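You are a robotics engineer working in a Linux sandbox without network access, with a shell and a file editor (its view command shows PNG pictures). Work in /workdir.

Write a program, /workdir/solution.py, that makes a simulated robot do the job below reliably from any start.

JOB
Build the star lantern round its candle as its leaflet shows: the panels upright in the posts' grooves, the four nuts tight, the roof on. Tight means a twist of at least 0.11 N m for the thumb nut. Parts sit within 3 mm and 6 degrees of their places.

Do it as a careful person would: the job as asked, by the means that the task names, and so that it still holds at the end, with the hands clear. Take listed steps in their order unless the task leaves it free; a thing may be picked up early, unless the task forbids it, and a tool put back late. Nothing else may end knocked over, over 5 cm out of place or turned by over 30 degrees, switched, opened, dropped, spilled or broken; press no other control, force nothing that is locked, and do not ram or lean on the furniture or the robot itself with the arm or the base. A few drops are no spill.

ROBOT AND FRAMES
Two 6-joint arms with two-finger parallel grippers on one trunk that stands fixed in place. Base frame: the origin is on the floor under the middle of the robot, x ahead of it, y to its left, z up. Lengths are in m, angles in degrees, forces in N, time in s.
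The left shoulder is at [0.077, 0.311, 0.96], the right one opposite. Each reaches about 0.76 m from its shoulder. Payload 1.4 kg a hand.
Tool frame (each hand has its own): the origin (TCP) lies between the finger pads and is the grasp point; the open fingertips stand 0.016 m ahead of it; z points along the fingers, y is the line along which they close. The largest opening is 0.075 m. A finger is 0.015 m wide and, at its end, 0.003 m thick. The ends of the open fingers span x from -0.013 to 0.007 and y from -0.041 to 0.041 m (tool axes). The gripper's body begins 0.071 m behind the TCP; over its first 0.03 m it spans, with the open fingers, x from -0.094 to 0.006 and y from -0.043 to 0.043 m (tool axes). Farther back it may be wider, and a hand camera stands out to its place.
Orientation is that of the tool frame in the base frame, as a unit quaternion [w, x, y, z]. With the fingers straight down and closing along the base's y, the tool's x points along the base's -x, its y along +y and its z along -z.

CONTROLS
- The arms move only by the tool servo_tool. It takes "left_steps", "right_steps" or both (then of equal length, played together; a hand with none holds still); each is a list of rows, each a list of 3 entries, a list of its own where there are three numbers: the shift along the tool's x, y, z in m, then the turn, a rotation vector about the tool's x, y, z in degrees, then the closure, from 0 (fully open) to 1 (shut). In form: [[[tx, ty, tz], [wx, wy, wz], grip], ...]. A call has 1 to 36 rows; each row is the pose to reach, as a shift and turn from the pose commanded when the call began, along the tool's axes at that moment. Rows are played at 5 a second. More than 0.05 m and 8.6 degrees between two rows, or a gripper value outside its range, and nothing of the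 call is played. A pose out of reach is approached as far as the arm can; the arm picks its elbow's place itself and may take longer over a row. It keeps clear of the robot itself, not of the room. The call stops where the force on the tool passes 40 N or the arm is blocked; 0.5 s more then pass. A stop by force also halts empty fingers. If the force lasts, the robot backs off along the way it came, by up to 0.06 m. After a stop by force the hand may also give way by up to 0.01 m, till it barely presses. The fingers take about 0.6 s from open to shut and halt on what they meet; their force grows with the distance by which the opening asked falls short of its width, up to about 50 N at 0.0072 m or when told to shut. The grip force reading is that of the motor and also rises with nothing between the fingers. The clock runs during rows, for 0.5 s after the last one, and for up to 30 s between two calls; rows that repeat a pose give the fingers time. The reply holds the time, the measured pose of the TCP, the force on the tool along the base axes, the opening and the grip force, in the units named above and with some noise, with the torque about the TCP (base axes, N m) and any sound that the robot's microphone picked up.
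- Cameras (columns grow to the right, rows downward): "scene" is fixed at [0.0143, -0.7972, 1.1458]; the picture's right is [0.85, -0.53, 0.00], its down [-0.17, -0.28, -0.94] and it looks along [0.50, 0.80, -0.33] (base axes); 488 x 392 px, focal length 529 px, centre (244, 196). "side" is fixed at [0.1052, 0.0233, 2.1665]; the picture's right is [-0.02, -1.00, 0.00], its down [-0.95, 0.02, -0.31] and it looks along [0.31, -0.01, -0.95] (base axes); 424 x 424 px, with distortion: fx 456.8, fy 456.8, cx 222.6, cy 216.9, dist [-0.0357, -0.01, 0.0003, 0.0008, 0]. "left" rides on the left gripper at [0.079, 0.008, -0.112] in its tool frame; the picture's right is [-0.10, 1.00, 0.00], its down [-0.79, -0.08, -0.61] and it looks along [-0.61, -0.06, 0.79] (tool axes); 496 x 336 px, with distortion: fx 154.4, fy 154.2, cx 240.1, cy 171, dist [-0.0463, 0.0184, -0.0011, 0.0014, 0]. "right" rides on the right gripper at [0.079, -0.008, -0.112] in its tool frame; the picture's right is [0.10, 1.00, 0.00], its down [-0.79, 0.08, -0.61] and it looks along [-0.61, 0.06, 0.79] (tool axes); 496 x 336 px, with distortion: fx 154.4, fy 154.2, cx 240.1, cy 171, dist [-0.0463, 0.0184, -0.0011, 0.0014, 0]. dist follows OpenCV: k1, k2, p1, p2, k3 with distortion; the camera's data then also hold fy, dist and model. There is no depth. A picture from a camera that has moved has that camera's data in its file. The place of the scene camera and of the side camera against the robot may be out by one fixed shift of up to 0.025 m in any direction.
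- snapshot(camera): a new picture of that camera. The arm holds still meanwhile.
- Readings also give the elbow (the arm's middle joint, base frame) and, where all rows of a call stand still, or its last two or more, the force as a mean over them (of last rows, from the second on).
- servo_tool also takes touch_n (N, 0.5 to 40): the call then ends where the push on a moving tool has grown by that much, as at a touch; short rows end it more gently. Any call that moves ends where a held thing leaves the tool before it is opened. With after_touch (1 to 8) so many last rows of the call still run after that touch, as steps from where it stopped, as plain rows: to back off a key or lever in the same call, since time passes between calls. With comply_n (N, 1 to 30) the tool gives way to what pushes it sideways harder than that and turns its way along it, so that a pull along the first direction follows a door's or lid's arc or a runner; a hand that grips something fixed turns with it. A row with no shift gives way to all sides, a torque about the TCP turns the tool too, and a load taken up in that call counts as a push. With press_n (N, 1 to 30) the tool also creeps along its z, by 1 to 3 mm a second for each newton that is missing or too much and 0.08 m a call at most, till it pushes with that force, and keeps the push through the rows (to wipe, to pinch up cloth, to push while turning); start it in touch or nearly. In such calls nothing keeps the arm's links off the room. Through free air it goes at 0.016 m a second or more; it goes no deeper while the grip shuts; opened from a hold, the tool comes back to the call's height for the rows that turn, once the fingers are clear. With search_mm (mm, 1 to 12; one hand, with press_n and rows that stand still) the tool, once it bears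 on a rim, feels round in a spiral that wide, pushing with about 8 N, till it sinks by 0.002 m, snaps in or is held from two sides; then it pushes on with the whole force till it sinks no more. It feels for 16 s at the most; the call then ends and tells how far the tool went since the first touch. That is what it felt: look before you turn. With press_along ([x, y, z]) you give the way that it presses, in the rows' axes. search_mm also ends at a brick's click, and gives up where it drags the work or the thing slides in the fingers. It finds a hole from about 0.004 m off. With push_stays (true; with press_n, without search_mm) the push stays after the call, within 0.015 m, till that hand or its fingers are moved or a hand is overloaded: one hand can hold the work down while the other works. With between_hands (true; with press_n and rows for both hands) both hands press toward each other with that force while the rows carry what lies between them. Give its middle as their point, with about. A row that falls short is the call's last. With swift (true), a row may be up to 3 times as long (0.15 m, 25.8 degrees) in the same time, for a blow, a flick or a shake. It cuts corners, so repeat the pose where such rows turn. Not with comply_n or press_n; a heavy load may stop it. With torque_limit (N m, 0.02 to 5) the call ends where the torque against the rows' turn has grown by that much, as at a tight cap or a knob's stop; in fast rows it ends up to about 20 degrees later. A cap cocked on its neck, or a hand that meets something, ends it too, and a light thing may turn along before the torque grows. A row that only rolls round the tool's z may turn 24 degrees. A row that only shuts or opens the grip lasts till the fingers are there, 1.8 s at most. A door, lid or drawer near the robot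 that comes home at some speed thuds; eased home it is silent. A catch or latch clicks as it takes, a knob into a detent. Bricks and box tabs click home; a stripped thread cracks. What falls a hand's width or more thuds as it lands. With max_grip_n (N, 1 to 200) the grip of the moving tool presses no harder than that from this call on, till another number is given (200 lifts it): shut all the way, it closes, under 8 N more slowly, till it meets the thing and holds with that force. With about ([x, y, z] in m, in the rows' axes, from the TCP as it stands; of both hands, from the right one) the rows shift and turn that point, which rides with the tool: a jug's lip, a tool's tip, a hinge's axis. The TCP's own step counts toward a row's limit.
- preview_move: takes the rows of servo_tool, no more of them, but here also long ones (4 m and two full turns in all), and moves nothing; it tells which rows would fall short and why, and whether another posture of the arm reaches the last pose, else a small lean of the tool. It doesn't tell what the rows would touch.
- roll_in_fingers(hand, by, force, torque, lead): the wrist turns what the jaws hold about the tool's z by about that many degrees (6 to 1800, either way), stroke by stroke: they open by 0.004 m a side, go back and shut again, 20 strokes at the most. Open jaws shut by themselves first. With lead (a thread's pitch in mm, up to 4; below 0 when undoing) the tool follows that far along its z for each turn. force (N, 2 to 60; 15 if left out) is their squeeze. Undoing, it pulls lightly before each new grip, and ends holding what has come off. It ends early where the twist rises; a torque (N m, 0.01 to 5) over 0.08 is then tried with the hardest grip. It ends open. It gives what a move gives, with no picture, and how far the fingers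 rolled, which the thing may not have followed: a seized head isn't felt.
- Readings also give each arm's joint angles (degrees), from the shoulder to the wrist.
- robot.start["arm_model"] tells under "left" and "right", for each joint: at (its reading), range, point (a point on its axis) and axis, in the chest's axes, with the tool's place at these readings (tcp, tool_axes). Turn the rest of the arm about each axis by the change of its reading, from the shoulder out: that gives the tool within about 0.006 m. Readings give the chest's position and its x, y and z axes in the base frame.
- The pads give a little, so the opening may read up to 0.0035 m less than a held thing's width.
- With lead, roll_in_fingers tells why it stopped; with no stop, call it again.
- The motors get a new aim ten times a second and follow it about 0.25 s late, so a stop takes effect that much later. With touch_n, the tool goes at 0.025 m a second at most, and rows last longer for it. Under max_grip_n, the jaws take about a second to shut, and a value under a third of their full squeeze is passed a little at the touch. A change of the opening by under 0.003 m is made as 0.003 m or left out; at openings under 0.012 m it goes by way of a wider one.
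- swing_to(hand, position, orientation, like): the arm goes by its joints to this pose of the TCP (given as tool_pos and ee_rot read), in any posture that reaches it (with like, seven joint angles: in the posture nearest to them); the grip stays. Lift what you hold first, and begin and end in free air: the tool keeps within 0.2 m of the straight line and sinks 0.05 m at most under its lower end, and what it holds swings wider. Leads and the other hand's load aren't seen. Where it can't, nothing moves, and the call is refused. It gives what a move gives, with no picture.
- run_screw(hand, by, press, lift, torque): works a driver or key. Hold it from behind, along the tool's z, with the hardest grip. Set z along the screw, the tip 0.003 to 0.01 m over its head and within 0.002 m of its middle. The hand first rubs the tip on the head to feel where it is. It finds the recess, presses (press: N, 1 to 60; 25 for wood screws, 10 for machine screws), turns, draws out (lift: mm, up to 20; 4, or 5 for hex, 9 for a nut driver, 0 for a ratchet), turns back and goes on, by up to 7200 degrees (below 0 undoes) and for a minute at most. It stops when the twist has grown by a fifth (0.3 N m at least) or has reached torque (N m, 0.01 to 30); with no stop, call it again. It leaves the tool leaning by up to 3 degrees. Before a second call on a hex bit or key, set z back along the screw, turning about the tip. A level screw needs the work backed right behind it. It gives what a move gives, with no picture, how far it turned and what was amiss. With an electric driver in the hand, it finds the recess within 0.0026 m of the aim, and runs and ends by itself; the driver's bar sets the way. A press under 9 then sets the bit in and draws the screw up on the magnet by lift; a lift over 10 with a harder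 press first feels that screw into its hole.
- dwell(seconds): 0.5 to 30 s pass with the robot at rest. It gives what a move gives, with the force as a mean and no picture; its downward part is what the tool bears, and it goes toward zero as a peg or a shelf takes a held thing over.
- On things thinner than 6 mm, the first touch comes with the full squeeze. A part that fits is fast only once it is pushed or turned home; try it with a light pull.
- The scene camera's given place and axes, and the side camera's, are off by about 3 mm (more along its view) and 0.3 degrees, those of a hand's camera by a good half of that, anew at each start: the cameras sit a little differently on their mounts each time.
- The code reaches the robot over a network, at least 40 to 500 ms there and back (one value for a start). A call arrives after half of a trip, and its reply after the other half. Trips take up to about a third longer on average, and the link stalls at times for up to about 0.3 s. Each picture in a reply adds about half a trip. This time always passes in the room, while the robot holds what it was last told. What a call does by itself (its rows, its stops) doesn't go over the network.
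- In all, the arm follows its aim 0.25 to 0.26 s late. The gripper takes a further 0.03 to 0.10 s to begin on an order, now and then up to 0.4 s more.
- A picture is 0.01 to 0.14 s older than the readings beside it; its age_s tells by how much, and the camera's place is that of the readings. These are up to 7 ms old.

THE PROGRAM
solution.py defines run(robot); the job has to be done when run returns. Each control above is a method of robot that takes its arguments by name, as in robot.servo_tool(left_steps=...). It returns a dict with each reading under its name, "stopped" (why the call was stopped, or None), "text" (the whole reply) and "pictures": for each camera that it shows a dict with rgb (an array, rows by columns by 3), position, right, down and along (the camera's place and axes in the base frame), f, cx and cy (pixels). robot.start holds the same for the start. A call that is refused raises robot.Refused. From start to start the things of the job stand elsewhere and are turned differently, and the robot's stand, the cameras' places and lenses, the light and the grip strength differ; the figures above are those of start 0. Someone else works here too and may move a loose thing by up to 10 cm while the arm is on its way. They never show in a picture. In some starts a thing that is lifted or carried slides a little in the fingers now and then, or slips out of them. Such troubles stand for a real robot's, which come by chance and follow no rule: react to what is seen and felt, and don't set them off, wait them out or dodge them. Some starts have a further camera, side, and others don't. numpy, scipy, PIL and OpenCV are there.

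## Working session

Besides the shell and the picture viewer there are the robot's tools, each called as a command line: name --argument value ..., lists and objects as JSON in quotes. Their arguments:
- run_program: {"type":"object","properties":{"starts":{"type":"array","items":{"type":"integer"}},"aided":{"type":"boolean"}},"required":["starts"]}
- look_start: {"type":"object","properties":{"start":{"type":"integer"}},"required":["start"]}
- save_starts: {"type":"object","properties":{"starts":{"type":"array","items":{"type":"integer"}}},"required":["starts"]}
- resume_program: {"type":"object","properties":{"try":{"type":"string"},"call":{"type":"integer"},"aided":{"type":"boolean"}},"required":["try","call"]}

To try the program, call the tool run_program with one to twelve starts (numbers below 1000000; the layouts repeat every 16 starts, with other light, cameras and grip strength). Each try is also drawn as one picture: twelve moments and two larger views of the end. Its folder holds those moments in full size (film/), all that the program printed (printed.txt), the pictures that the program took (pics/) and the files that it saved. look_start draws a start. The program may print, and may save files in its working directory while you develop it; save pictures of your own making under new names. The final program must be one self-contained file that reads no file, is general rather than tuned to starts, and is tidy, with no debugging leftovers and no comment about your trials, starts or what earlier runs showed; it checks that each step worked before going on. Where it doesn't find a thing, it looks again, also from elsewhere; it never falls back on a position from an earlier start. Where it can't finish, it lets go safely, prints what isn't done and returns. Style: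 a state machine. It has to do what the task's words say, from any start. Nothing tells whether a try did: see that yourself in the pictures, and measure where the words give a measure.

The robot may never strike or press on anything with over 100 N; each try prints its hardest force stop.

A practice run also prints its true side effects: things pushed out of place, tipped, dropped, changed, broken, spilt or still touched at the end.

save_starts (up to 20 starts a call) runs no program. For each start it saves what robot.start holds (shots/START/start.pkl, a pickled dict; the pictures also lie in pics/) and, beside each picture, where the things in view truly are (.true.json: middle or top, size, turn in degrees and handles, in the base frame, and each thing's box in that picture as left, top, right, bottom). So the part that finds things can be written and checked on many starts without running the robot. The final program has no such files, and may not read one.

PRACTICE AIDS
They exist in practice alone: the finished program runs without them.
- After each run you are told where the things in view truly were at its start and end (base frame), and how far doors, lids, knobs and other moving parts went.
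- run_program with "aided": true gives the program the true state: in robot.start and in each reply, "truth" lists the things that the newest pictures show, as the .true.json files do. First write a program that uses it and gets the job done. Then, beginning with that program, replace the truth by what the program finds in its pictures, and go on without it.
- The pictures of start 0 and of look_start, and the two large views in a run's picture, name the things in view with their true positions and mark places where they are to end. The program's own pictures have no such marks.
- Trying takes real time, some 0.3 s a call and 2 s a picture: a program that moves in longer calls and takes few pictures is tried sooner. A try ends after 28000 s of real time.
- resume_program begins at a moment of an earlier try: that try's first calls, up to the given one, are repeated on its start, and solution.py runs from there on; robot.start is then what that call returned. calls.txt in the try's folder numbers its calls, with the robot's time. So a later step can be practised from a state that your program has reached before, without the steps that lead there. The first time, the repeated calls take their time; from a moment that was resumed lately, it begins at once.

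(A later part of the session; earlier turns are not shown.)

```bash
cd /workdir; cat src/a_geo.py src/b_shapes.py src/c_arm.py
```

```text
"""Builds the star lantern: cup, candle, posts, panels, top frame, nuts, roof.

The hand cameras fit edge models of the parts to their pictures. A Kalman filter
turns these fits into the parts' poses and into the error of each arm. Every part
is planned as a grasp that is reachable and free at both its ends, steered to its
seat by sight, and checked there. A state machine orders the steps and repeats
those that fail.
"""
import functools
import itertools

import cv2
import numpy as np
from scipy.spatial import ConvexHull
from scipy.spatial.transform import Rotation

MM = 1e-3
DEG = np.pi / 180
HANDS = ("left", "right")
UP = np.array([0.0, 0.0, 1.0])


# ---------------------------------------------------------------- poses

def rot_x(a):
    c, s = np.cos(a), np.sin(a)
    return np.array([[1, 0, 0], [0, c, -s], [0, s, c]])


def rot_y(a):
    c, s = np.cos(a), np.sin(a)
    return np.array([[c, 0, s], [0, 1, 0], [-s, 0, c]])


def rot_z(a):
    c, s = np.cos(a), np.sin(a)
    return np.array([[c, -s, 0], [s, c, 0], [0, 0, 1]])


def rot_exp(w):
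    return cv2.Rodrigues(np.asarray(w, float))[0]


def rot_log(R):
    return Rotation.from_matrix(R).as_rotvec()


def pose(p=(0, 0, 0), R=None):
    T = np.eye(4)
    T[:3, 3] = p
    if R is not None:
        T[:3, :3] = R
    return T


def inv(T):
    return pose(-T[:3, :3].T @ T[:3, 3], T[:3, :3].T)


def apply(T, points):
    return np.asarray(points) @ T[:3, :3].T + T[:3, 3]


def shifted(T, d):
    return pose(T[:3, 3] + d, T[:3, :3])


def nudged(T, d):
    """T shifted by d[:3] and turned about its own origin by d[3:], in its parent's axes."""
    return pose(T[:3, 3] + d[:3], rot_exp(d[3:]) @ T[:3, :3])


def offset(A, B):
    """The nudge that takes pose A to pose B."""
    return np.r_[B[:3, 3] - A[:3, 3], rot_log(B[:3, :3] @ A[:3, :3].T)]


def unit(v):
    v = np.asarray(v, float)
    return v / np.maximum(np.linalg.norm(v, axis=-1, keepdims=True), 1e-12)


def norm(v):
    return float(np.linalg.norm(v))


def skew(v):
    return np.array([[0, -v[2], v[1]], [v[2], 0, -v[0]], [-v[1], v[0], 0]])


def wrap(a, period=2 * np.pi):
    return (a + period / 2) % period - period / 2


def yaw_of(T):
    return float(np.arctan2(T[1, 0] - T[0, 1], T[0, 0] + T[1, 1]))


def tilt_of(T):
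    return float(np.arccos(np.clip(T[2, 2], -1, 1)))



# ---------------------------------------------------------------- shapes

TEAL, BROWN, BRASS, WOOD, BLUE, WAX, RED, TABLE, GREY = range(9)


def rect(a, b, x=0.0, y=0.0):
    return [(x - a, y - b), (x + a, y - b), (x + a, y + b), (x - a, y + b)]


def circle(r, x=0.0, y=0.0, n=16):
    return [(x + r * np.cos(t), y + r * np.sin(t)) for t in np.arange(n) * 2 * np.pi / n]


def corners(low, high):
    return np.array(list(itertools.product(*zip(low, high))), float)


class Shape:
    """Edges for the cameras, and convex solids for sight lines and clearances. Built in mm."""

    def __init__(self):
        self.edges, self.hulls = [], []

    def edge(self, a, b, one_face, other_face, tone, smooth=False):
        self.edges.append(np.r_[a, b, unit(one_face), unit(other_face), tone, smooth])

    def solid(self, points, tone=GREY):
        self.hulls.append((np.array(points, float) * MM, tone))

    def prism(self, outline, low, high, tone, solid=True):
        faces = self.rim(outline, high, tone, 1)
        for i, (a, b) in enumerate(zip(outline, outline[1:] + outline[:1])):
            self.edge([*a, low], [*b, low], -UP, faces[i], tone)
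            self.edge([*a, low], [*a, high], faces[i - 1], faces[i], tone)
        if solid:
            self.solid([(*a, z) for a in outline for z in (low, high)], tone)

    def rim(self, outline, z, tone, outward=-1, face=UP):
        """Where walls meet a level face: the walls of a hole, or with outward=1 of a block."""
        faces = []
        for a, b in zip(outline, outline[1:] + outline[:1]):
            faces.append(outward * unit([b[1] - a[1], a[0] - b[0], 0]))
            self.edge([*a, z], [*b, z], face, faces[-1], tone)
        return faces

    def lathe(self, profile, tone, at=(0, 0), n=20, solid=True):
        """A turned solid, or with n=4 a square one; profile lists radius, height, is-sharp."""
        turn = (np.arange(n + 1) + 0.5) * 2 * np.pi / n
        scale = np.sqrt(2) if n == 4 else 2 / (1 + np.cos(np.pi / n))
        rings = [np.c_[at[0] + r * scale * np.cos(turn), at[1] + r * scale * np.sin(turn),
                       np.full(n + 1, z)] for r, z, _ in profile]
        middle, below = turn[:-1] + np.pi / n, None
        for j, ((r0, z0, sharp), (r1, z1, _)) in enumerate(zip(profile, profile[1:])):
            faces = np.c_[(z1 - z0) * np.cos(middle), (z1 - z0) * np.sin(middle), np.full(n, r0 - r1)]
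            for i in range(n):
                if z1 != z0:
                    self.edge(rings[j][i], rings[j + 1][i], faces[i - 1], faces[i], tone, n != 4)
                if j:
                    self.edge(rings[j][i], rings[j][i + 1], below[i], faces[i], tone, not sharp)
            below = faces
        if solid:
            self.solid(np.vstack([ring[:-1:1 if n == 4 else 2] for ring in rings]), tone)

    def close(self, spacing=4.0):
        """Derives the face planes, the points along the solids' edges and those on their faces."""
        table = np.array(self.edges).reshape(-1, 14)
        self.a, self.b = table[:, :3] * MM, table[:, 3:6] * MM
        self.one_face, self.other_face = table[:, 6:9], table[:, 9:12]
        self.tone, self.smooth = table[:, 12].astype(int), table[:, 13] > 0
        planes, wire, skin = [], [], []
        rng = np.random.default_rng(0)
        hulls = [ConvexHull(points) for points, _ in self.hulls]
        patch = sum(hull.area for hull in hulls) / 300
        for hull, (points, tone) in zip(hulls, self.hulls):
            planes.append(np.unique(hull.equations.round(6), axis=0))
            for i, (triangle, beside) in enumerate(zip(hull.simplices, hull.neighbors)):
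                a, b, c = points[triangle]
                for (p, q), j in zip(((b, c), (a, c), (a, b)), beside):
                    if j > i and hull.equations[i, :3] @ hull.equations[j, :3] < 0.9999:
                        wire.append(np.linspace(p, q, int(norm(q - p) / (spacing * MM)) + 2))
                count = int(norm(np.cross(b - a, c - a)) / 2 / patch + rng.random())
                for mix in rng.dirichlet((1, 1, 1), count):
                    skin.append(np.r_[mix @ points[triangle], hull.equations[i, :3], tone])
        self.planes = np.vstack(planes)
        self.firsts = np.cumsum([0] + [len(p) for p in planes[:-1]])
        wire = np.vstack(wire)
        self.wire = wire[np.unique((wire / (spacing * MM / 2)).round(), axis=0, return_index=True)[1]]
        self.tips = np.vstack([hull.points[hull.vertices] for hull in hulls])
        self.skin, self.patch = np.array(skin), patch
        self.low, self.high = self.tips.min(0), self.tips.max(0)
        self.centre = (self.low + self.high) / 2
        self.radius = np.linalg.norm(self.tips - self.centre, axis=1).max()
        return self

    def distance(self, points):
        """For each point a lower bound of its distance to the solids; negative inside."""
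        heights = points @ self.planes[:, :3].T + self.planes[:, 3]
        return np.maximum.reduceat(heights, self.firsts, axis=1).min(1)

    def blocks(self, eye, points, grow):
        """Which of the sight lines from eye to the points pass through a solid grown by grow."""
        at_eye = self.planes[:, :3] @ eye + self.planes[:, 3] - grow
        rise = (points - eye) @ self.planes[:, :3].T
        rise[np.abs(rise) < 1e-12] = 1e-12
        t = -at_eye / rise
        enter = np.maximum.reduceat(np.where(rise < 0, t, 0), self.firsts, axis=1)
        leave = np.minimum.reduceat(np.where(rise > 0, t, 1), self.firsts, axis=1)
        return (np.maximum(enter, 0) < np.minimum(leave, 1)).any(1)


def gap_between(one, A, other, B, enough):
    """The clearance between two posed shapes; any value from enough on stands for more."""
    if norm(apply(A, one.centre) - apply(B, other.centre)) - one.radius - other.radius > enough:
        return enough
    least, T = enough, inv(A) @ B
    for shape, points in ((one, apply(T, other.wire)), (other, apply(inv(T), one.wire))):
        near = points[((points > shape.low - enough) & (points < shape.high + enough)).all(1)]
        if len(near):
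            least = min(least, shape.distance(near).min())
    return least


# The kit, in mm. Each part's origin is the middle of its foot.
TABLE_Z, MAT_Z = 0.740, 0.749
MAT_HALF = (180, 380)
ROD, ROD_TOP, PLATE = 42, 116, 18
SOCKET_FLOOR, RECESS_FLOOR, CUP_FLOOR = 14, 14, 2
POST_HEIGHT, FRAME_HEIGHT = 85, 8
POST_STANDS = ((-20, 130, 0), (-20, 190, -90), (55, 130, 180), (55, 190, -90))
RACK_SLOTS = tuple((-20 + 42 * k, 300) for k in range(4))
FRAME_STAND = (70, -290, 9)


def mat_shape():
    s = Shape()
    s.prism(rect(*MAT_HALF), -9, 0, TEAL)
    return s.close(40)


def stands_shape():
    """The panels' rack and the frame's rails, which are fixed to the mat."""
    s = Shape()
    s.solid(corners((-43, 253, 0), (128, 347, 17)), TEAL)
    for y in (-320, -260):
        s.solid(corners((0, y - 4, 0), (140, y + 4, 9)), TEAL)
    return s.close(8)


def room_shape():
    """The leaflet behind the mat and the wall at its left, in the mat's frame."""
    s = Shape()
    s.solid([(x, y, z) for y in (-330, 330) for x, z in ((185, -9), (340, 265), (450, -9))])
    s.solid(corners((-700, 630, -9), (450, 700, 700)))
    return s.close(60)


def base_shape():
    s = Shape()
    s.prism(rect(60, 60), 0, PLATE - 0.6, BROWN)
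    s.rim(circle(21, n=24), PLATE - 0.4, BROWN)
    for x, y in rect(ROD, ROD):
        s.rim(rect(10.65, 10.65, x, y), PLATE - 0.4, BROWN)
        s.lathe([(2, PLATE + 2, 0), (2, ROD_TOP - 1.5, 0), (1, ROD_TOP, 0), (0, ROD_TOP, 0)],
                BRASS, (x, y), 12)
    return s.close(3)


def post_shape():
    """The grooves face +x and +y."""
    s, top = Shape(), POST_HEIGHT
    s.prism(rect(9.9, 9.9), 0, top, WOOD)
    for z, face in ((top, UP), (0, -UP)):
        s.rim(circle(2.75, n=12), z, WOOD, face=face)
    for R in (np.eye(3), rot_z(np.pi / 2)):
        for y in (-2.5, 2.5):
            s.edge(R @ [9.9, y, 0], R @ [9.9, y, top], R[:, 0], R[:, 0], WOOD)
            for z, face in ((top, UP), (0, -UP)):
                s.edge(R @ [9.9, y, z], R @ [5.3, y, z], face, face, WOOD)
        for z, face in ((top, UP), (0, -UP)):
            s.edge(R @ [5.3, -2.5, z], R @ [5.3, 2.5, z], face, face, WOOD)
    return s.close()


def panel_shape():
    s = Shape()
    s.prism(rect(36, 2), 0, 80, BLUE)
    star = [((9.7 if i % 2 else 25) * np.sin(i * np.pi / 5), 40.5 + (9.7 if i % 2 else 25) * np.cos(i * np.pi / 5))
            for i in range(11)]
    for y in (-2, 2):
        for (x0, z0), (x1, z1) in zip(star, star[1:]):
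            s.edge([x0, y, z0], [x1, y, z1], [0, y, 0], [0, y, 0], BLUE)
    return s.close()


def frame_shape():
    s, top = Shape(), FRAME_HEIGHT
    s.prism(rect(60, 60), 0, top, BROWN, solid=False)
    for z, face in ((top, UP), (0, -UP)):
        s.rim(rect(24.3, 24.3), z, BROWN, face=face)
        for x, y in rect(ROD, ROD):
            s.rim(circle(3.1, x, y, 12), z, BROWN, face=face)
    for k in range(4):
        s.solid(corners((24.3, -60, 0), (60, 24.3, top)) @ rot_z(k * np.pi / 2).round(), BROWN)
    return s.close(5)


def nut_shape():
    s = Shape()
    s.lathe([(0, 0, 1), (8.3, 0, 1), (8.3, 10.6, 0), (7.05, 13.6, 0), (4.15, 15.5, 0), (0, 16, 0)], BRASS)
    s.rim(circle(2.3, n=10), 0, BRASS, face=-UP)
    return s.close()


def cup_shape():
    s = Shape()
    s.lathe([(0, 0, 1), (19.8, 0, 1), (19.8, 16, 1), (18, 16, 1), (18, CUP_FLOOR, 1), (0, CUP_FLOOR, 0)],
            BRASS, n=24, solid=False)
    s.solid([(x, y, z) for x, y in circle(19.8, n=12) for z in (0, CUP_FLOOR)], BRASS)
    for k in range(12):
        s.solid([rot_z(turn * np.pi / 6) @ [r, 0, z] for turn in (k, k + 1) for r in (18.4, 19.9) for z in (0, 16)], BRASS)
    return s.close()


def candle_shape():
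    s = Shape()
    s.lathe([(0, 0, 0), (15.9, 0, 0), (17, 1.1, 0), (17, 38.9, 0), (15.9, 40, 0), (0, 40, 0)], WAX, n=24)
    s.solid([(x, y, z) for x, y in circle(2.5, n=6) for z in (40, 50)], WAX)
    return s.close()


def roof_shape():
    s = Shape()
    s.lathe([(0, 7, 1), (31, 7, 1), (31, 9.6, 1), (7, 29, 1), (0, 29, 0)], RED, n=4)
    s.lathe([(0, 32.5, 0), (8, 32.5, 1), (8, 41.5, 1), (5, 44, 1), (0, 44, 0)], BRASS, n=16)
    s.solid(corners((-23, -23, 0), (23, 23, 7)), RED)
    return s.close()


# A finger's sections along the tool's z: z, least x, inner and outer face beyond the opening.
FINGER = ((16, -5, 0, 2), (6, -13, 0, 3), (-10, -25, 0.5, 5.5), (-28, -42, 1.5, 12.5),
          (-41, -57, 2, 18), (-50, -85, 3, 22), (-54, -94, 3, 24), (-71, -94, 3.5, 24))


@functools.lru_cache(maxsize=None)
def gripper_shape(opening):
    """A gripper with its camera, at an opening in whole mm, in the tool's frame."""
    s = Shape()
    for side in (-1, 1):
        for first, last in ((0, 2), (2, 4), (4, 7)):
            s.solid([(x, side * (opening / 2 + y), z) for z, least, inner, outer in FINGER[first:last + 1]
                     for x in (least, 6.5) for y in (inner, outer)])
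    s.solid(corners((-94, -opening / 2 - 4, -72), (6, opening / 2 + 4, -62)))
    s.solid(corners((-94, -43, -93), (4, 43, -72)))
    s.solid([(x, y, z) for x, y in circle(31, -44, 0, 8) + [(-96, -16), (-96, 16)] for z in (-190, -93)])
    return s.close(5)


def camera_shape():
    s = Shape()
    s.solid(corners((-15, -15, -128), (75, 15, -116)))
    s.solid([(87 + x, y, z - 122) for x, z in circle(16, n=4) for y in (-22, 22)])
    return s.close(6)


def block_shape(low, high, spacing=15):
    s = Shape()
    s.solid(corners(low, high))
    return s.close(spacing)


SHAPES = {"mat": mat_shape(), "base": base_shape(), "cup": cup_shape(), "candle": candle_shape(),
          "post": post_shape(), "panel": panel_shape(), "frame": frame_shape(), "nut": nut_shape(),
          "roof": roof_shape()}
STANDS, ROOM, CAMERA = stands_shape(), room_shape(), camera_shape()
TABLE_TOP = block_shape((-215, -700, -100), (450, 700, -9), 200)
PLATFORM = block_shape((-100, -445, 795), (163, 445, 860))
WRIST = block_shape((-65, -40, -35), (40, 40, 105))
FOREARM = block_shape((-95, -38, -30), (-20, 38, 250))


# ---------------------------------------------------------------- arms

UPPER_ARM, FOREARM_SPAN, WRIST_SPAN = 0.264, np.array([-0.06, 0.0, 0.245]), 0.074
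TCP = np.array([0.044, 0.0, 0.1664])
LIMITS = np.array([[-140, 140], [-80, 115], [24, 168], [-85.5, 85.5], [-84, 84], [-115, 115]]) * DEG
JOINT_AXES = (2, 1, 1, 1, 0, 2)

# An arm's errors: joint offsets, sag per N m, the shoulder's place, two link lengths,
# the camera's mount, and the play that the last motion has left in the joints.
OFFSETS, SAG, SHOULDER, LINKS, MOUNT, PLAY = (
    slice(0, 6), slice(6, 10), slice(10, 16), slice(16, 18), slice(18, 24), slice(24, 30))
PLAY_SPREAD = np.array([0.16, 0.06, 0.06, 0.09, 0.1, 0.1]) * DEG
USUAL_SAG = np.array([0.05, -0.03, 0.5, 0.9]) * DEG
ERROR_SPREAD = np.r_[[2 * DEG] * 6, np.array([0.04, 0.08, 0.2, 0.2]) * DEG, [6 * MM] * 3, [0.7 * DEG] * 3,
                     [1.2 * MM] * 2, [2 * MM] * 3, [0.25 * DEG] * 3, PLAY_SPREAD]


def link_frames(shoulder, q, stretch=(0.0, 0.0)):
    """The frames of the six joints and of the tool. The joints: swing, shoulder, elbow, pitch, side, roll."""
    spans = ((0, 0, 0), (0.02, 0, 0), (0, 0, UPPER_ARM + stretch[0]), FOREARM_SPAN + stretch[1] * UP,
             (0, 0, WRIST_SPAN), (0, 0, 0))
    frames, T = [], shoulder
    for span, axis, angle in zip(spans, JOINT_AXES, q):
        T = T @ pose(span, (rot_x, rot_y, rot_z)[axis](angle))
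        frames.append(T)
    return frames + [T @ pose(TCP)]


def joint_angles(shoulder, T, stretch=(0.0, 0.0)):
    """The joint angles for one tool pose or a stack of them; NaN out of reach."""
    T = inv(shoulder) @ T
    R = T[..., :3, :3]
    wrist = T[..., :3, 3] - R @ TCP
    swing = np.arctan2(wrist[..., 1], wrist[..., 0])
    c, s = np.cos(swing)[..., None], np.sin(swing)[..., None]
    ahead, across = c * R[..., 0, :] + s * R[..., 1, :], c * R[..., 1, :] - s * R[..., 0, :]
    pitch = np.arctan2(ahead[..., 2], R[..., 2, 2]) % (2 * np.pi)
    u = np.hypot(wrist[..., 0], wrist[..., 1]) - 0.02 - WRIST_SPAN * np.sin(pitch)
    v = wrist[..., 2] - WRIST_SPAN * np.cos(pitch)
    span = FOREARM_SPAN + stretch[1] * UP
    upper, fore, crook = UPPER_ARM + stretch[0], norm(span), np.arctan2(-span[0], span[2])
    bend = (u * u + v * v - upper ** 2 - fore ** 2) / (2 * upper * fore)
    bend = np.arccos(np.where(np.abs(bend) <= 1, bend, np.nan))
    lean = np.arctan2(u, v) - np.arctan2(fore * np.sin(bend), upper + fore * np.cos(bend))
    return np.stack([swing, lean, bend + crook, pitch - lean - bend - crook,
                     -np.arcsin(np.clip(across[..., 2], -1, 1)), np.arctan2(across[..., 0], across[..., 1])], -1)


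def gravity_torques(q):
    """What the arm's weight puts on the shoulder, elbow, pitch and side joints, in N m."""
    a1, a2, a3, side = q[..., 1], q[..., 1] + q[..., 2], q[..., 1:4].sum(-1), q[..., 4]
    pitch = (0.98 + 0.53 * np.cos(side)) * np.sin(a3)
    elbow = pitch + 17.7 * (0.245 * np.sin(a2) - 0.06 * np.cos(a2))
    return np.stack([elbow + 7.4 * np.sin(a1), elbow, pitch, 0.53 * np.cos(a3) * np.sin(side)], -1)


def twists(T):
    """The matrix that turns a nudge of pose T into a twist about the world's origin."""
    J = np.eye(6)
    J[:3, 3:] = skew(T[:3, 3])
    return J


def spun(R):
    return np.kron(np.eye(2), R)


def read_pose(reply, hand):
    w, x, y, z = reply[hand + "_ee_rot"]
    return pose(reply[hand + "_tool_pos"], Rotation.from_quat([x, y, z, w]).as_matrix())


def camera_pose(picture):
    U, _, V = np.linalg.svd(np.c_[picture["right"], picture["down"], picture["along"]])
    return pose(picture["position"], U @ V)


class Arm:
    """What is known of one arm: its readings, and the errors between them and its true pose."""

    def __init__(self, name, start, first):
        self.name, self.side = name, 1 if name == "left" else -1
        self.shoulder = pose((0.06, 0.3 * self.side, 0.96))
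        self.states = slice(first, first + len(ERROR_SPREAD))
        self.errors = np.zeros(len(ERROR_SPREAD))
        self.errors[SAG] = USUAL_SAG
        self.aim = read_pose(start, name)
        self.mount = inv(self.aim) @ camera_pose(start["pictures"][name])
        self.closure, self.width, self.droop = 0.0, 0.0, np.zeros(6)
        self.read(start)

    def read(self, reply):
        self.q = joint_angles(self.shoulder, read_pose(reply, self.name))
        self.opening = reply[self.name + "_finger_gap"]

    def bends(self, q):
        more = np.zeros(np.shape(q))
        more[..., 1:5] = gravity_torques(q) * self.errors[SAG]
        return self.errors[OFFSETS] + more

    def frames(self, q=None):
        """The true frames at the readings q, or as the arm stands."""
        q, play = (self.q, self.errors[PLAY]) if q is None else (q, 0)
        return link_frames(nudged(self.shoulder, self.errors[SHOULDER]), q + self.bends(q) + play,
                           self.errors[LINKS])

    def tool(self, q=None):
        return self.frames(q)[-1]

    def eye(self):
        """The camera's true pose in the tool's frame."""
        return nudged(self.mount, self.errors[MOUNT])

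    def solve(self, T):
        """The readings at which the tool truly stands at T; NaN where it cannot."""
        q = joint_angles(nudged(self.shoulder, self.errors[SHOULDER]), T, self.errors[LINKS])
        q = q - self.bends(q)
        return np.where(((q > LIMITS[:, 0]) & (q < LIMITS[:, 1])).all(-1, keepdims=True), q, np.nan)

    def slopes(self, camera=False):
        """The twist of the tool, or of its camera, for a change of each error."""
        frames = self.frames()
        J = np.zeros((6, len(ERROR_SPREAD)))
        for i, (T, axis) in enumerate(zip(frames, JOINT_AXES)):
            J[:, i] = np.r_[np.cross(T[:3, 3], T[:3, axis]), T[:3, axis]]
        J[:, SAG] = J[:, 1:5] * gravity_torques(self.q)
        J[:, SHOULDER] = twists(frames[0])
        J[:3, LINKS] = np.c_[frames[1][:3, 2], frames[2][:3, 2]]
        J[:, PLAY] = J[:, OFFSETS]
        if camera:
            J[:, MOUNT] = twists(frames[-1] @ self.eye()) @ spun(frames[-1][:3, :3])
        return J

    def bodies(self, q=None, opening=None):
        """The posed shapes of the hand, its camera, the wrist and the forearm."""
        frames = self.frames(q)
        hand = gripper_shape(round((self.opening if opening is None else opening) / MM))
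        return [(hand, frames[6]), (CAMERA, frames[6]), (WRIST, frames[3]), (FOREARM, frames[2])]


def tool_pose(place, heading, tilt, roll=0.0):
    """Fingers down, leaning by tilt towards heading, then rolled about their own axis."""
    return pose(place, rot_z(heading) @ rot_y(np.pi - tilt) @ rot_z(roll))
```

```bash
cd /workdir; cat src/d_view.py src/e_world.py
```

```text
# ---------------------------------------------------------------- pictures

# Colours are log(red / green), log(blue / green) and log(green), less those of the mat.
# Per tone: the first two, their change with the third, their spreads and correlation,
# then the third and its spread.
TONES = np.array([
    [0.000, 0.000, -0.025, 0.017, 0.035, 0.030, -0.3, -0.05, 0.30],
    [0.550, -0.326, 0.039, -0.065, 0.060, 0.075, -0.7, -0.68, 0.30],
    [0.358, -0.650, -0.091, 0.450, 0.110, 0.210, -0.7, -0.35, 0.42],
    [0.336, -0.264, -0.045, 0.073, 0.035, 0.040, -0.6, 0.00, 0.32],
    [-0.181, 0.600, -0.059, 0.037, 0.080, 0.130, -0.5, -0.93, 0.32],
    [0.250, -0.165, 0.001, 0.070, 0.028, 0.030, -0.6, 0.31, 0.30],
    [0.880, 0.020, -0.177, 0.049, 0.150, 0.050, -0.2, -0.75, 0.35],
    [0.338, -0.226, -0.048, 0.060, 0.022, 0.028, -0.4, 0.29, 0.26],
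    [0.186, 0.059, -0.044, 0.033, 0.045, 0.045, -0.2, -0.90, 0.55]], np.float32)


def balanced_colours(rgb):
    logs = np.log(cv2.GaussianBlur(rgb.astype(np.float32), (0, 0), 0.6) + 6)
    colours = np.dstack([logs[..., 0] - logs[..., 1], logs[..., 2] - logs[..., 1], logs[..., 1]])
    some, mat = colours[::3, ::3].reshape(-1, 3), np.array([-0.175, -0.08, 4.75], np.float32)
    for window in ((0.11, 0.12, 0.7), (0.05, 0.05, 0.5), (0.03, 0.03, 0.4)):
        near = some[(np.abs(some - mat) < window).all(1)]
        if len(near) > 30:
            mat = np.median(near, axis=0)
    return colours - mat


def tone_chances(rgb):
    """For each tone a map of the chance that a pixel shows it."""
    red, blue, light = np.moveaxis(balanced_colours(rgb), 2, 0).copy()
    odds = []
    for u, v, du, dv, su, sv, r, level, sl in TONES:
        a, b = (red - u - du * light) / su, (blue - v - dv * light) / sv
        off = (a * a - 2 * r * a * b + b * b) / (1 - r * r) + ((light - level) / sl) ** 2
        odds.append((1 + off / 12) ** -7.5 / (su * sv * sl * np.sqrt(1 - r * r)))
    chances = np.array(odds) / (sum(odds) + 1)
    chances[WOOD] += 0.6 * chances[TABLE] + 0.4 * chances[WAX]
    return chances


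class View:
    """One picture, with its camera's pose T and the posed shapes of the robot that may hide things."""

    def __init__(self, picture, arm=None, stance=()):
        self.arm, self.stance = arm, stance
        self.rgb = np.ascontiguousarray(picture["rgb"])
        self.size = np.array(self.rgb.shape[1::-1])
        self.focal = np.array([picture["f"], picture.get("fy", picture["f"])])
        self.centre = np.array([picture["cx"], picture["cy"]]) - 0.5
        self.dist = np.array(picture.get("dist", np.zeros(5)), float)
        self.image, self.chances = self.rgb.astype(np.float32), tone_chances(self.rgb)
        self.T = self.reading = camera_pose(picture)
        self.screens = []

    @property
    def eye(self):
        return self.T[:3, 3]

    def project(self, points):
        """The points' pixels, and which of them lie within the picture."""
        P = (points - self.eye) @ self.T[:3, :3]
        z = np.maximum(P[..., 2], 1e-3)
        x, y = np.clip(P[..., 0] / z, -3, 3), np.clip(P[..., 1] / z, -3, 3)
        k1, k2, p1, p2, k3 = self.dist
        r2 = x * x + y * y
        near = np.minimum(r2, 4)
        radial = 1 + near * (k1 + near * (k2 + near * k3))
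        uv = np.stack([x * radial + 2 * p1 * x * y + p2 * (r2 + 2 * x * x),
                       y * radial + p1 * (r2 + 2 * y * y) + 2 * p2 * x * y], -1) * self.focal + self.centre
        return uv, (P[..., 2] > 0.02) & (r2 < 3.5) & ((uv > 2) & (uv < self.size - 3)).all(-1)

    def open_part(self, screens, level, step=2):
        """A map of where the camera sees down to the given level past all screens."""
        u, v = np.meshgrid(*(np.arange(0, n, step) + (step - 1) / 2 for n in self.size))
        K = np.array([[self.focal[0], 0, self.centre[0]], [0, self.focal[1], self.centre[1]], [0, 0, 1]])
        rays = cv2.undistortPoints(np.c_[u.ravel(), v.ravel()][:, None], K, self.dist)[:, 0]
        rays = np.c_[rays, np.ones(len(rays))] @ self.T[:3, :3].T
        points = self.eye + rays * ((self.eye[2] - level) / np.maximum(-rays[:, 2:], 0.2))
        free = in_sight(self.eye, points, screens).reshape(u.shape).astype(np.float32)
        return cv2.resize(free, None, fx=step, fy=step)[:self.size[1], :self.size[0]]


def pixels(image, uv):
    uv = uv.astype(np.float32)
    flat = uv.reshape(len(uv), -1, 2)
    values = cv2.remap(image, flat[..., 0], flat[..., 1], cv2.INTER_LINEAR, borderMode=cv2.BORDER_REPLICATE)
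    return values.reshape(uv.shape[:-1] + image.shape[2:])


def in_sight(eye, points, screens):
    """Which points are not hidden from eye. A screen is a shape, its pose and a margin."""
    free = np.ones(len(points), bool)
    rays = points - eye
    lengths = np.linalg.norm(rays, axis=1)
    for shape, T, grow in screens:
        centre, radius = apply(T, shape.centre) - eye, shape.radius + 2 * abs(grow)
        along = rays @ centre / lengths
        near = free & (centre @ centre - along ** 2 < radius ** 2) & (along > -radius) & (along - radius < lengths)
        if near.any():
            back = inv(T)
            free[near] = ~shape.blocks(apply(back, eye), apply(back, points[near]), grow)
    return free


class Outline:
    """Points on the visible edges of a posed shape, and where the picture shows these edges."""

    def __init__(self, view, shape, T, screens, reach):
        eye = apply(inv(T), view.eye)
        rays = eye - (shape.a + shape.b) / 2
        one, other = (rays * shape.one_face).sum(1) > 0, (rays * shape.other_face).sum(1) > 0
        rim = one != other
        shown = np.nonzero(np.where(shape.smooth | (reach > 4), rim, one | other))[0]
        run, rays = shape.b[shown] - shape.a[shown], rays[shown]
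        length = np.linalg.norm(np.cross(run, rays), axis=1) / (rays * rays).sum(1) * view.focal[0]
        count = np.clip(np.round(length / 2.5 + 0.3), 0, 60).astype(int)
        edge = np.repeat(shown, count)
        part = (np.arange(len(edge)) - np.repeat(np.cumsum(count) - count, count) + 0.5) / np.repeat(count, count)
        points = apply(T, shape.a[edge] + part[:, None] * (shape.b[edge] - shape.a[edge]))
        uv, good = view.project(points)
        good[good] = in_sight(view.eye, points[good], screens + [(shape, T, -0.4 * MM)])
        edge, self.points, self.uv = edge[good], points[good], uv[good]
        self.rim, self.tone = rim[edge], shape.tone[edge]
        if len(edge) < 4:
            self.points, self.rim, self.shift, self.strength = self.points[:0], self.rim[:0], np.zeros(0), np.zeros(0)
            return
        moves = (view.project(self.points[:, None] + 1e-5 * np.eye(3))[0] - self.uv[:, None]) / 1e-5
        self.along = unit(np.einsum("nk,nkd->nd", (shape.b[edge] - shape.a[edge]) @ T[:3, :3].T, moves))
        self.across = self.along[:, ::-1] * [-1, 1]
        slope = np.einsum("nkd,nd->nk", moves, self.across)
        outward = (shape.one_face[edge] + shape.other_face[edge]) @ T[:3, :3].T
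        flip = np.where((slope * outward).sum(1) < 0, -1, 1)[:, None]
        self.across, slope = self.across * flip, slope * flip
        self.slopes = np.c_[slope, np.cross(self.points, slope)]
        self.shift, self.strength = (self.by_tone if reach > 4 else self.by_contrast)(view, reach)

    def __len__(self):
        return len(self.points)

    def profiles(self, view, steps):
        uv = self.uv[:, None] + steps[:, None] * self.across[:, None]
        chance = np.zeros(uv.shape[:2])
        for tone in np.unique(self.tone):
            chance[self.tone == tone] = pixels(view.chances[tone], uv[self.tone == tone])
        return uv, chance

    def by_tone(self, view, reach):
        """Where the shape's tone ends, seen from inside."""
        width = int(np.clip(reach / 2, 3, 8))
        steps = np.arange(-int(reach) - width, int(reach) + width) + 0.5
        total = np.pad(np.cumsum(self.profiles(view, steps)[1], axis=1), ((0, 0), (1, 0)))
        drop = (2 * total[:, width:-width] - total[:, :-2 * width] - total[:, 2 * width:]) / width
        places = np.arange(-int(reach), int(reach) + 1)
        best = (drop * np.exp(-0.5 * (places / reach) ** 2)).argmax(1)
        return places[best].astype(float), np.clip(drop[np.arange(len(best)), best] * 1.5, 0, 1) ** 2

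    def by_contrast(self, view, reach):
        """The likeliest step of colour across each edge, to a fraction of a pixel."""
        steps = np.arange(-np.ceil(reach) - 2, np.ceil(reach) + 2.1, 0.5)
        uv, chance = self.profiles(view, steps)
        colour = sum(pixels(view.image, uv + k * self.along[:, None]) for k in (-1, 0, 1)) / 3
        step = colour[:, 5:-1] - colour[:, 1:-5]
        step -= 0.6 * self.rim[:, None, None] * step.mean(2, keepdims=True)
        step = np.linalg.norm(step, axis=2)
        gate = np.where(self.rim[:, None], 0.15 + 0.85 * chance[:, :-8] * (1 - 0.6 * chance[:, 8:]), 0.5)
        before, here, after, places = step[:, :-2], step[:, 1:-1], step[:, 2:], steps[4:-4]
        strength = ((here >= after) & (here > before)) * gate * here ** 2 / (here ** 2 + 12 ** 2)
        best = (strength * np.sqrt(here) * np.exp(-0.5 * (places / reach) ** 2)).argmax(1)
        at = np.arange(len(best)), best
        bend = np.minimum(before[at] - 2 * here[at] + after[at], -1e-6)
        return places[best] + np.clip(0.25 * (before[at] - after[at]) / bend, -0.5, 0.5), strength[at]

    def evidence(self, twist, tolerance):
        """Information matrix and vector about the shape's twist against the camera.

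        Points that miss by more than tolerance pixels after the given twist count little,
        and the points of one outline are not independent: more of them add less and less,
        and the light may widen or shift it as a whole.
        """
        miss = self.shift - self.slopes @ twist
        weight = self.strength / (1 + (miss / tolerance) ** 2) ** 2
        weight = weight / (1 + weight.sum() / 50) / (0.6 * tolerance) ** 2
        columns = np.c_[self.slopes, self.shift, 0.35 * self.rim, 0.1 * self.across]
        A = columns.T @ (columns * weight[:, None])
        A = A[:6, :7] - A[:6, 7:] @ np.linalg.solve(A[7:, 7:] + np.eye(3), A[7:, :7])
        return A[:, :6], A[:, 6]

    def support(self):
        """For each point how well the picture bears it out, from 0 to 1."""
        return self.strength * np.exp(-0.5 * (self.shift / 0.6) ** 2)


def merit(views, shape, T, screens):
    """How well views bear a pose out: a sum to compare poses by, and the shares of its rim and its tone."""
    total = rim = borne = area = matched = 0.0
    for view in views:
        outline = Outline(view, shape, T, view.screens + screens, 1.5)
        support = outline.support()
        seen, share = tone_match(view, shape, T, view.screens + screens)
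        total += (support - np.where(outline.rim, 0.3, 0.15)).sum() + seen * (share - 0.5) / 12
        rim, borne = rim + outline.rim.sum(), borne + support[outline.rim].sum()
        area, matched = area + seen, matched + seen * share
    return total, borne / (rim + 10), matched / (area + 30)


def tone_match(view, shape, T, screens):
    """The visible area of a posed shape in pixels, and the share of it that has the shape's tones."""
    points, normals = apply(T, shape.skin[:, :3]), shape.skin[:, 3:6] @ T[:3, :3].T
    rays = view.eye - points
    area = (rays * normals).sum(1) / np.linalg.norm(rays, axis=1) ** 3 * shape.patch * view.focal[0] ** 2
    uv, good = view.project(points)
    good &= area > 0
    good[good] = in_sight(view.eye, points[good], screens + [(shape, T, -0.4 * MM)])
    total, matched = area[good].sum(), 0.0
    for tone in np.unique(shape.skin[good, 6]):
        of_tone = good & (shape.skin[:, 6] == tone)
        matched += area[of_tone] @ pixels(view.chances[int(tone)], uv[of_tone])
    return total, matched / max(total, 1e-9)


# ---------------------------------------------------------------- the filter

def spread(shift, turn, height=None, lean=None):
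    """Standard deviations of a nudge from mm and degrees; height and lean default to shift and turn."""
    height, lean = shift if height is None else height, turn if lean is None else lean
    return np.r_[np.array([shift, shift, height]) * MM, np.array([lean, lean, turn]) * DEG]


MAT_DOUBT = spread(15, 2, 5, 0.001)


class Thing:
    """A part, or the mat. Its pose is kept in the frame of what carries it: the mat, a hand or the base."""

    def __init__(self, kind, first):
        self.kind, self.shape = kind, SHAPES[kind]
        self.states = slice(first, first + 6)
        self.local, self.carrier, self.seat = None, None, None

    @property
    def known(self):
        return self.local is not None

    def rides(self, owner):
        """Whether it is owner, or moves with it."""
        return owner in (self, self.carrier) or (isinstance(self.carrier, Thing) and self.carrier.rides(owner))

    @property
    def middle(self):
        return apply(self.T, self.shape.centre)

    def parent(self):
        if self.carrier is None:
            return np.eye(4)
        return self.carrier.tool() if isinstance(self.carrier, Arm) else self.carrier.T

    @property
    def T(self):
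        return self.parent() @ self.local


class World:
    """A Kalman filter over both arms' errors and the poses of all things."""

    KIT = ["mat", "base", "cup", "candle", "frame", "roof"] + ["post", "panel", "nut"] * 4

    def __init__(self, start):
        n = len(ERROR_SPREAD)
        self.arms = [Arm(name, start, i * n) for i, name in enumerate(HANDS)]
        self.things = [Thing(kind, 2 * n + 6 * i) for i, kind in enumerate(self.KIT)]
        self.mat, self.base = self.things[:2]
        self.P = np.diag(np.r_[ERROR_SPREAD, ERROR_SPREAD, np.zeros(6 * len(self.KIT))] ** 2)

    def parts(self, kind=None):
        return [thing for thing in self.things[1:] if thing.known and kind in (None, thing.kind)]

    def other(self, arm):
        return self.arms[arm is self.arms[0]]

    def forget(self, states, deviations):
        self.P[states, :] = self.P[:, states] = 0
        self.P[states, states] = np.diag(np.square(deviations))

    def put(self, thing, T, deviations):
        thing.carrier = None if thing is self.mat else self.mat
        thing.local = inv(thing.parent()) @ T
        self.forget(thing.states, deviations)

    def loosen(self, thing, deviations, about=None):
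        """Adds doubt about a thing's pose; its turns are about a point in its carrier's frame."""
        M = twists(pose(np.zeros(3) if about is None else about - thing.local[:3, 3])) * deviations
        self.P[thing.states, thing.states] += M @ M.T

    def moved(self, arm, kept=np.zeros(6)):
        """A motion keeps these shares of the play in the joints, and adds a new, unknown one."""
        states = slice(arm.states.start + PLAY.start, arm.states.stop)
        arm.errors[PLAY] *= kept
        self.P[states, :] *= kept[:, None]
        self.P[:, states] *= kept
        self.P[states, states] += np.diag((1 - kept ** 2) * PLAY_SPREAD ** 2)

    def slopes(self, owner, camera=False):
        """The twist of a thing, a tool or its camera for a change of each state."""
        J = np.zeros((6, len(self.P)))
        if isinstance(owner, Arm):
            J[:, owner.states] = owner.slopes(camera)
        elif owner is not None:
            J += self.slopes(owner.carrier)
            J[:, owner.states] = twists(owner.T) @ spun(owner.parent()[:3, :3])
        return J

    def hand_over(self, thing, carrier):
        """From now on the thing moves with carrier."""
        T, J = thing.T, self.slopes(thing)
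        thing.carrier = carrier
        thing.local = inv(thing.parent()) @ T
        F = np.eye(len(self.P))
        F[thing.states] = np.linalg.solve(twists(T) @ spun(thing.parent()[:3, :3]), J - self.slopes(carrier))
        self.P = F @ self.P @ F.T

    def shift_states(self, d):
        for arm in self.arms:
            arm.errors = arm.errors + d[arm.states]
        for thing in self.things:
            if thing.known:
                thing.local = nudged(thing.local, d[thing.states])

    def screens(self, but=None):
        """The shapes on the table that may hide a thing."""
        screens = [(thing.shape, thing.T, 0.2 * MM) for thing in self.parts() if thing is not but]
        return screens + [(STANDS, self.mat.T, 0.0), (self.mat.shape, self.mat.T, -2 * MM), (PLATFORM, np.eye(4), 0.01)]

    def stance(self):
        return [(arm.q, arm.opening) for arm in self.arms]

    def stand(self, stance):
        for arm, (q, opening) in zip(self.arms, stance):
            arm.q, arm.opening = q, opening

    def view(self, picture, arm):
        """A hand camera's picture, with how both arms stand in it."""
        view = View(picture, arm, self.stance())
        self.place_view(view)
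        return view

    def fit_mounts(self, views):
        """The cameras' places as read on their tools; a mean, since the tools' readings are rounded."""
        for k, arm in enumerate(self.arms):
            mounts = [inv(link_frames(arm.shoulder, view.stance[k][0])[-1]) @ view.reading
                      for view in views if view.arm is arm]
            arm.mount = nudged(arm.mount, np.mean([offset(arm.mount, mount) for mount in mounts], axis=0))

    def calibrate(self, batches, reach):
        """Goes through batches of earlier views, with all the first doubt about the arms and the mat."""
        now = self.stance()
        self.forget(self.mat.states, MAT_DOUBT)
        for arm in self.arms:
            self.forget(arm.states, ERROR_SPREAD)
        for views in batches:
            self.observe(views, reach)
            for arm in self.arms:
                self.moved(arm)
        self.stand(now)

    def place_view(self, view):
        self.stand(view.stance)
        arm = view.arm
        arm.q = joint_angles(arm.shoulder, view.reading @ inv(arm.mount))
        view.T = arm.tool() @ arm.eye()
        view.screens = [(arm.bodies()[0][0], arm.tool(), 1.5 * MM)]
        view.screens += [(shape, T, 3 * MM) for shape, T in self.other(arm).bodies()]

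    def blur(self, view, thing, J):
        """How far off the thing's corners may appear, in pixels."""
        points = apply(thing.T, corners(thing.shape.low, thing.shape.high))
        C = J @ self.P @ J.T
        moves = [np.c_[np.eye(3), -skew(point)] for point in points]
        return view.focal[0] * np.mean([np.sqrt(np.trace(M @ C @ M.T) / 2) / max(norm(point - view.eye), 0.05)
                                        for M, point in zip(moves, points)])

    def observe(self, views, widest=40):
        """Updates the filter by the things' edges in hand cameras' pictures, from coarse to fine."""
        total, slopes, reaches = np.zeros(len(self.P)), {}, {}
        for view in views:
            self.place_view(view)
            eye = self.slopes(view.arm, camera=True)
            for thing in [self.mat] + self.parts():
                slopes[view, thing] = self.slopes(thing) - eye
                reaches[view, thing] = np.clip(2.5 * self.blur(view, thing, slopes[view, thing]), 3, widest)
        while reaches:
            found = [(Outline(view, thing.shape, thing.T, view.screens + self.screens(thing), reach),
                      slopes[view, thing], reach) for (view, thing), reach in reaches.items()]
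            step = np.zeros(len(total))
            for ease in (2.5, 1.5, 1.0):
                information, pull = np.zeros(self.P.shape), np.zeros(len(total))
                for outline, J, reach in found:
                    if len(outline):
                        A, b = outline.evidence(J @ step, ease * (0.25 + 0.2 * reach))
                        information, pull = information + J.T @ A @ J, pull + J.T @ b
                P = np.linalg.solve(np.eye(len(total)) + self.P @ information, self.P)
                step = P @ (pull + information @ total) - total
            total += step
            self.shift_states(step)
            for view in views:
                self.place_view(view)
            if max(reaches.values()) <= 1.5:
                self.P = (P + P.T) / 2
                break
            reaches = {key: max(reach * 0.65, 1.5) for key, reach in reaches.items()}
```

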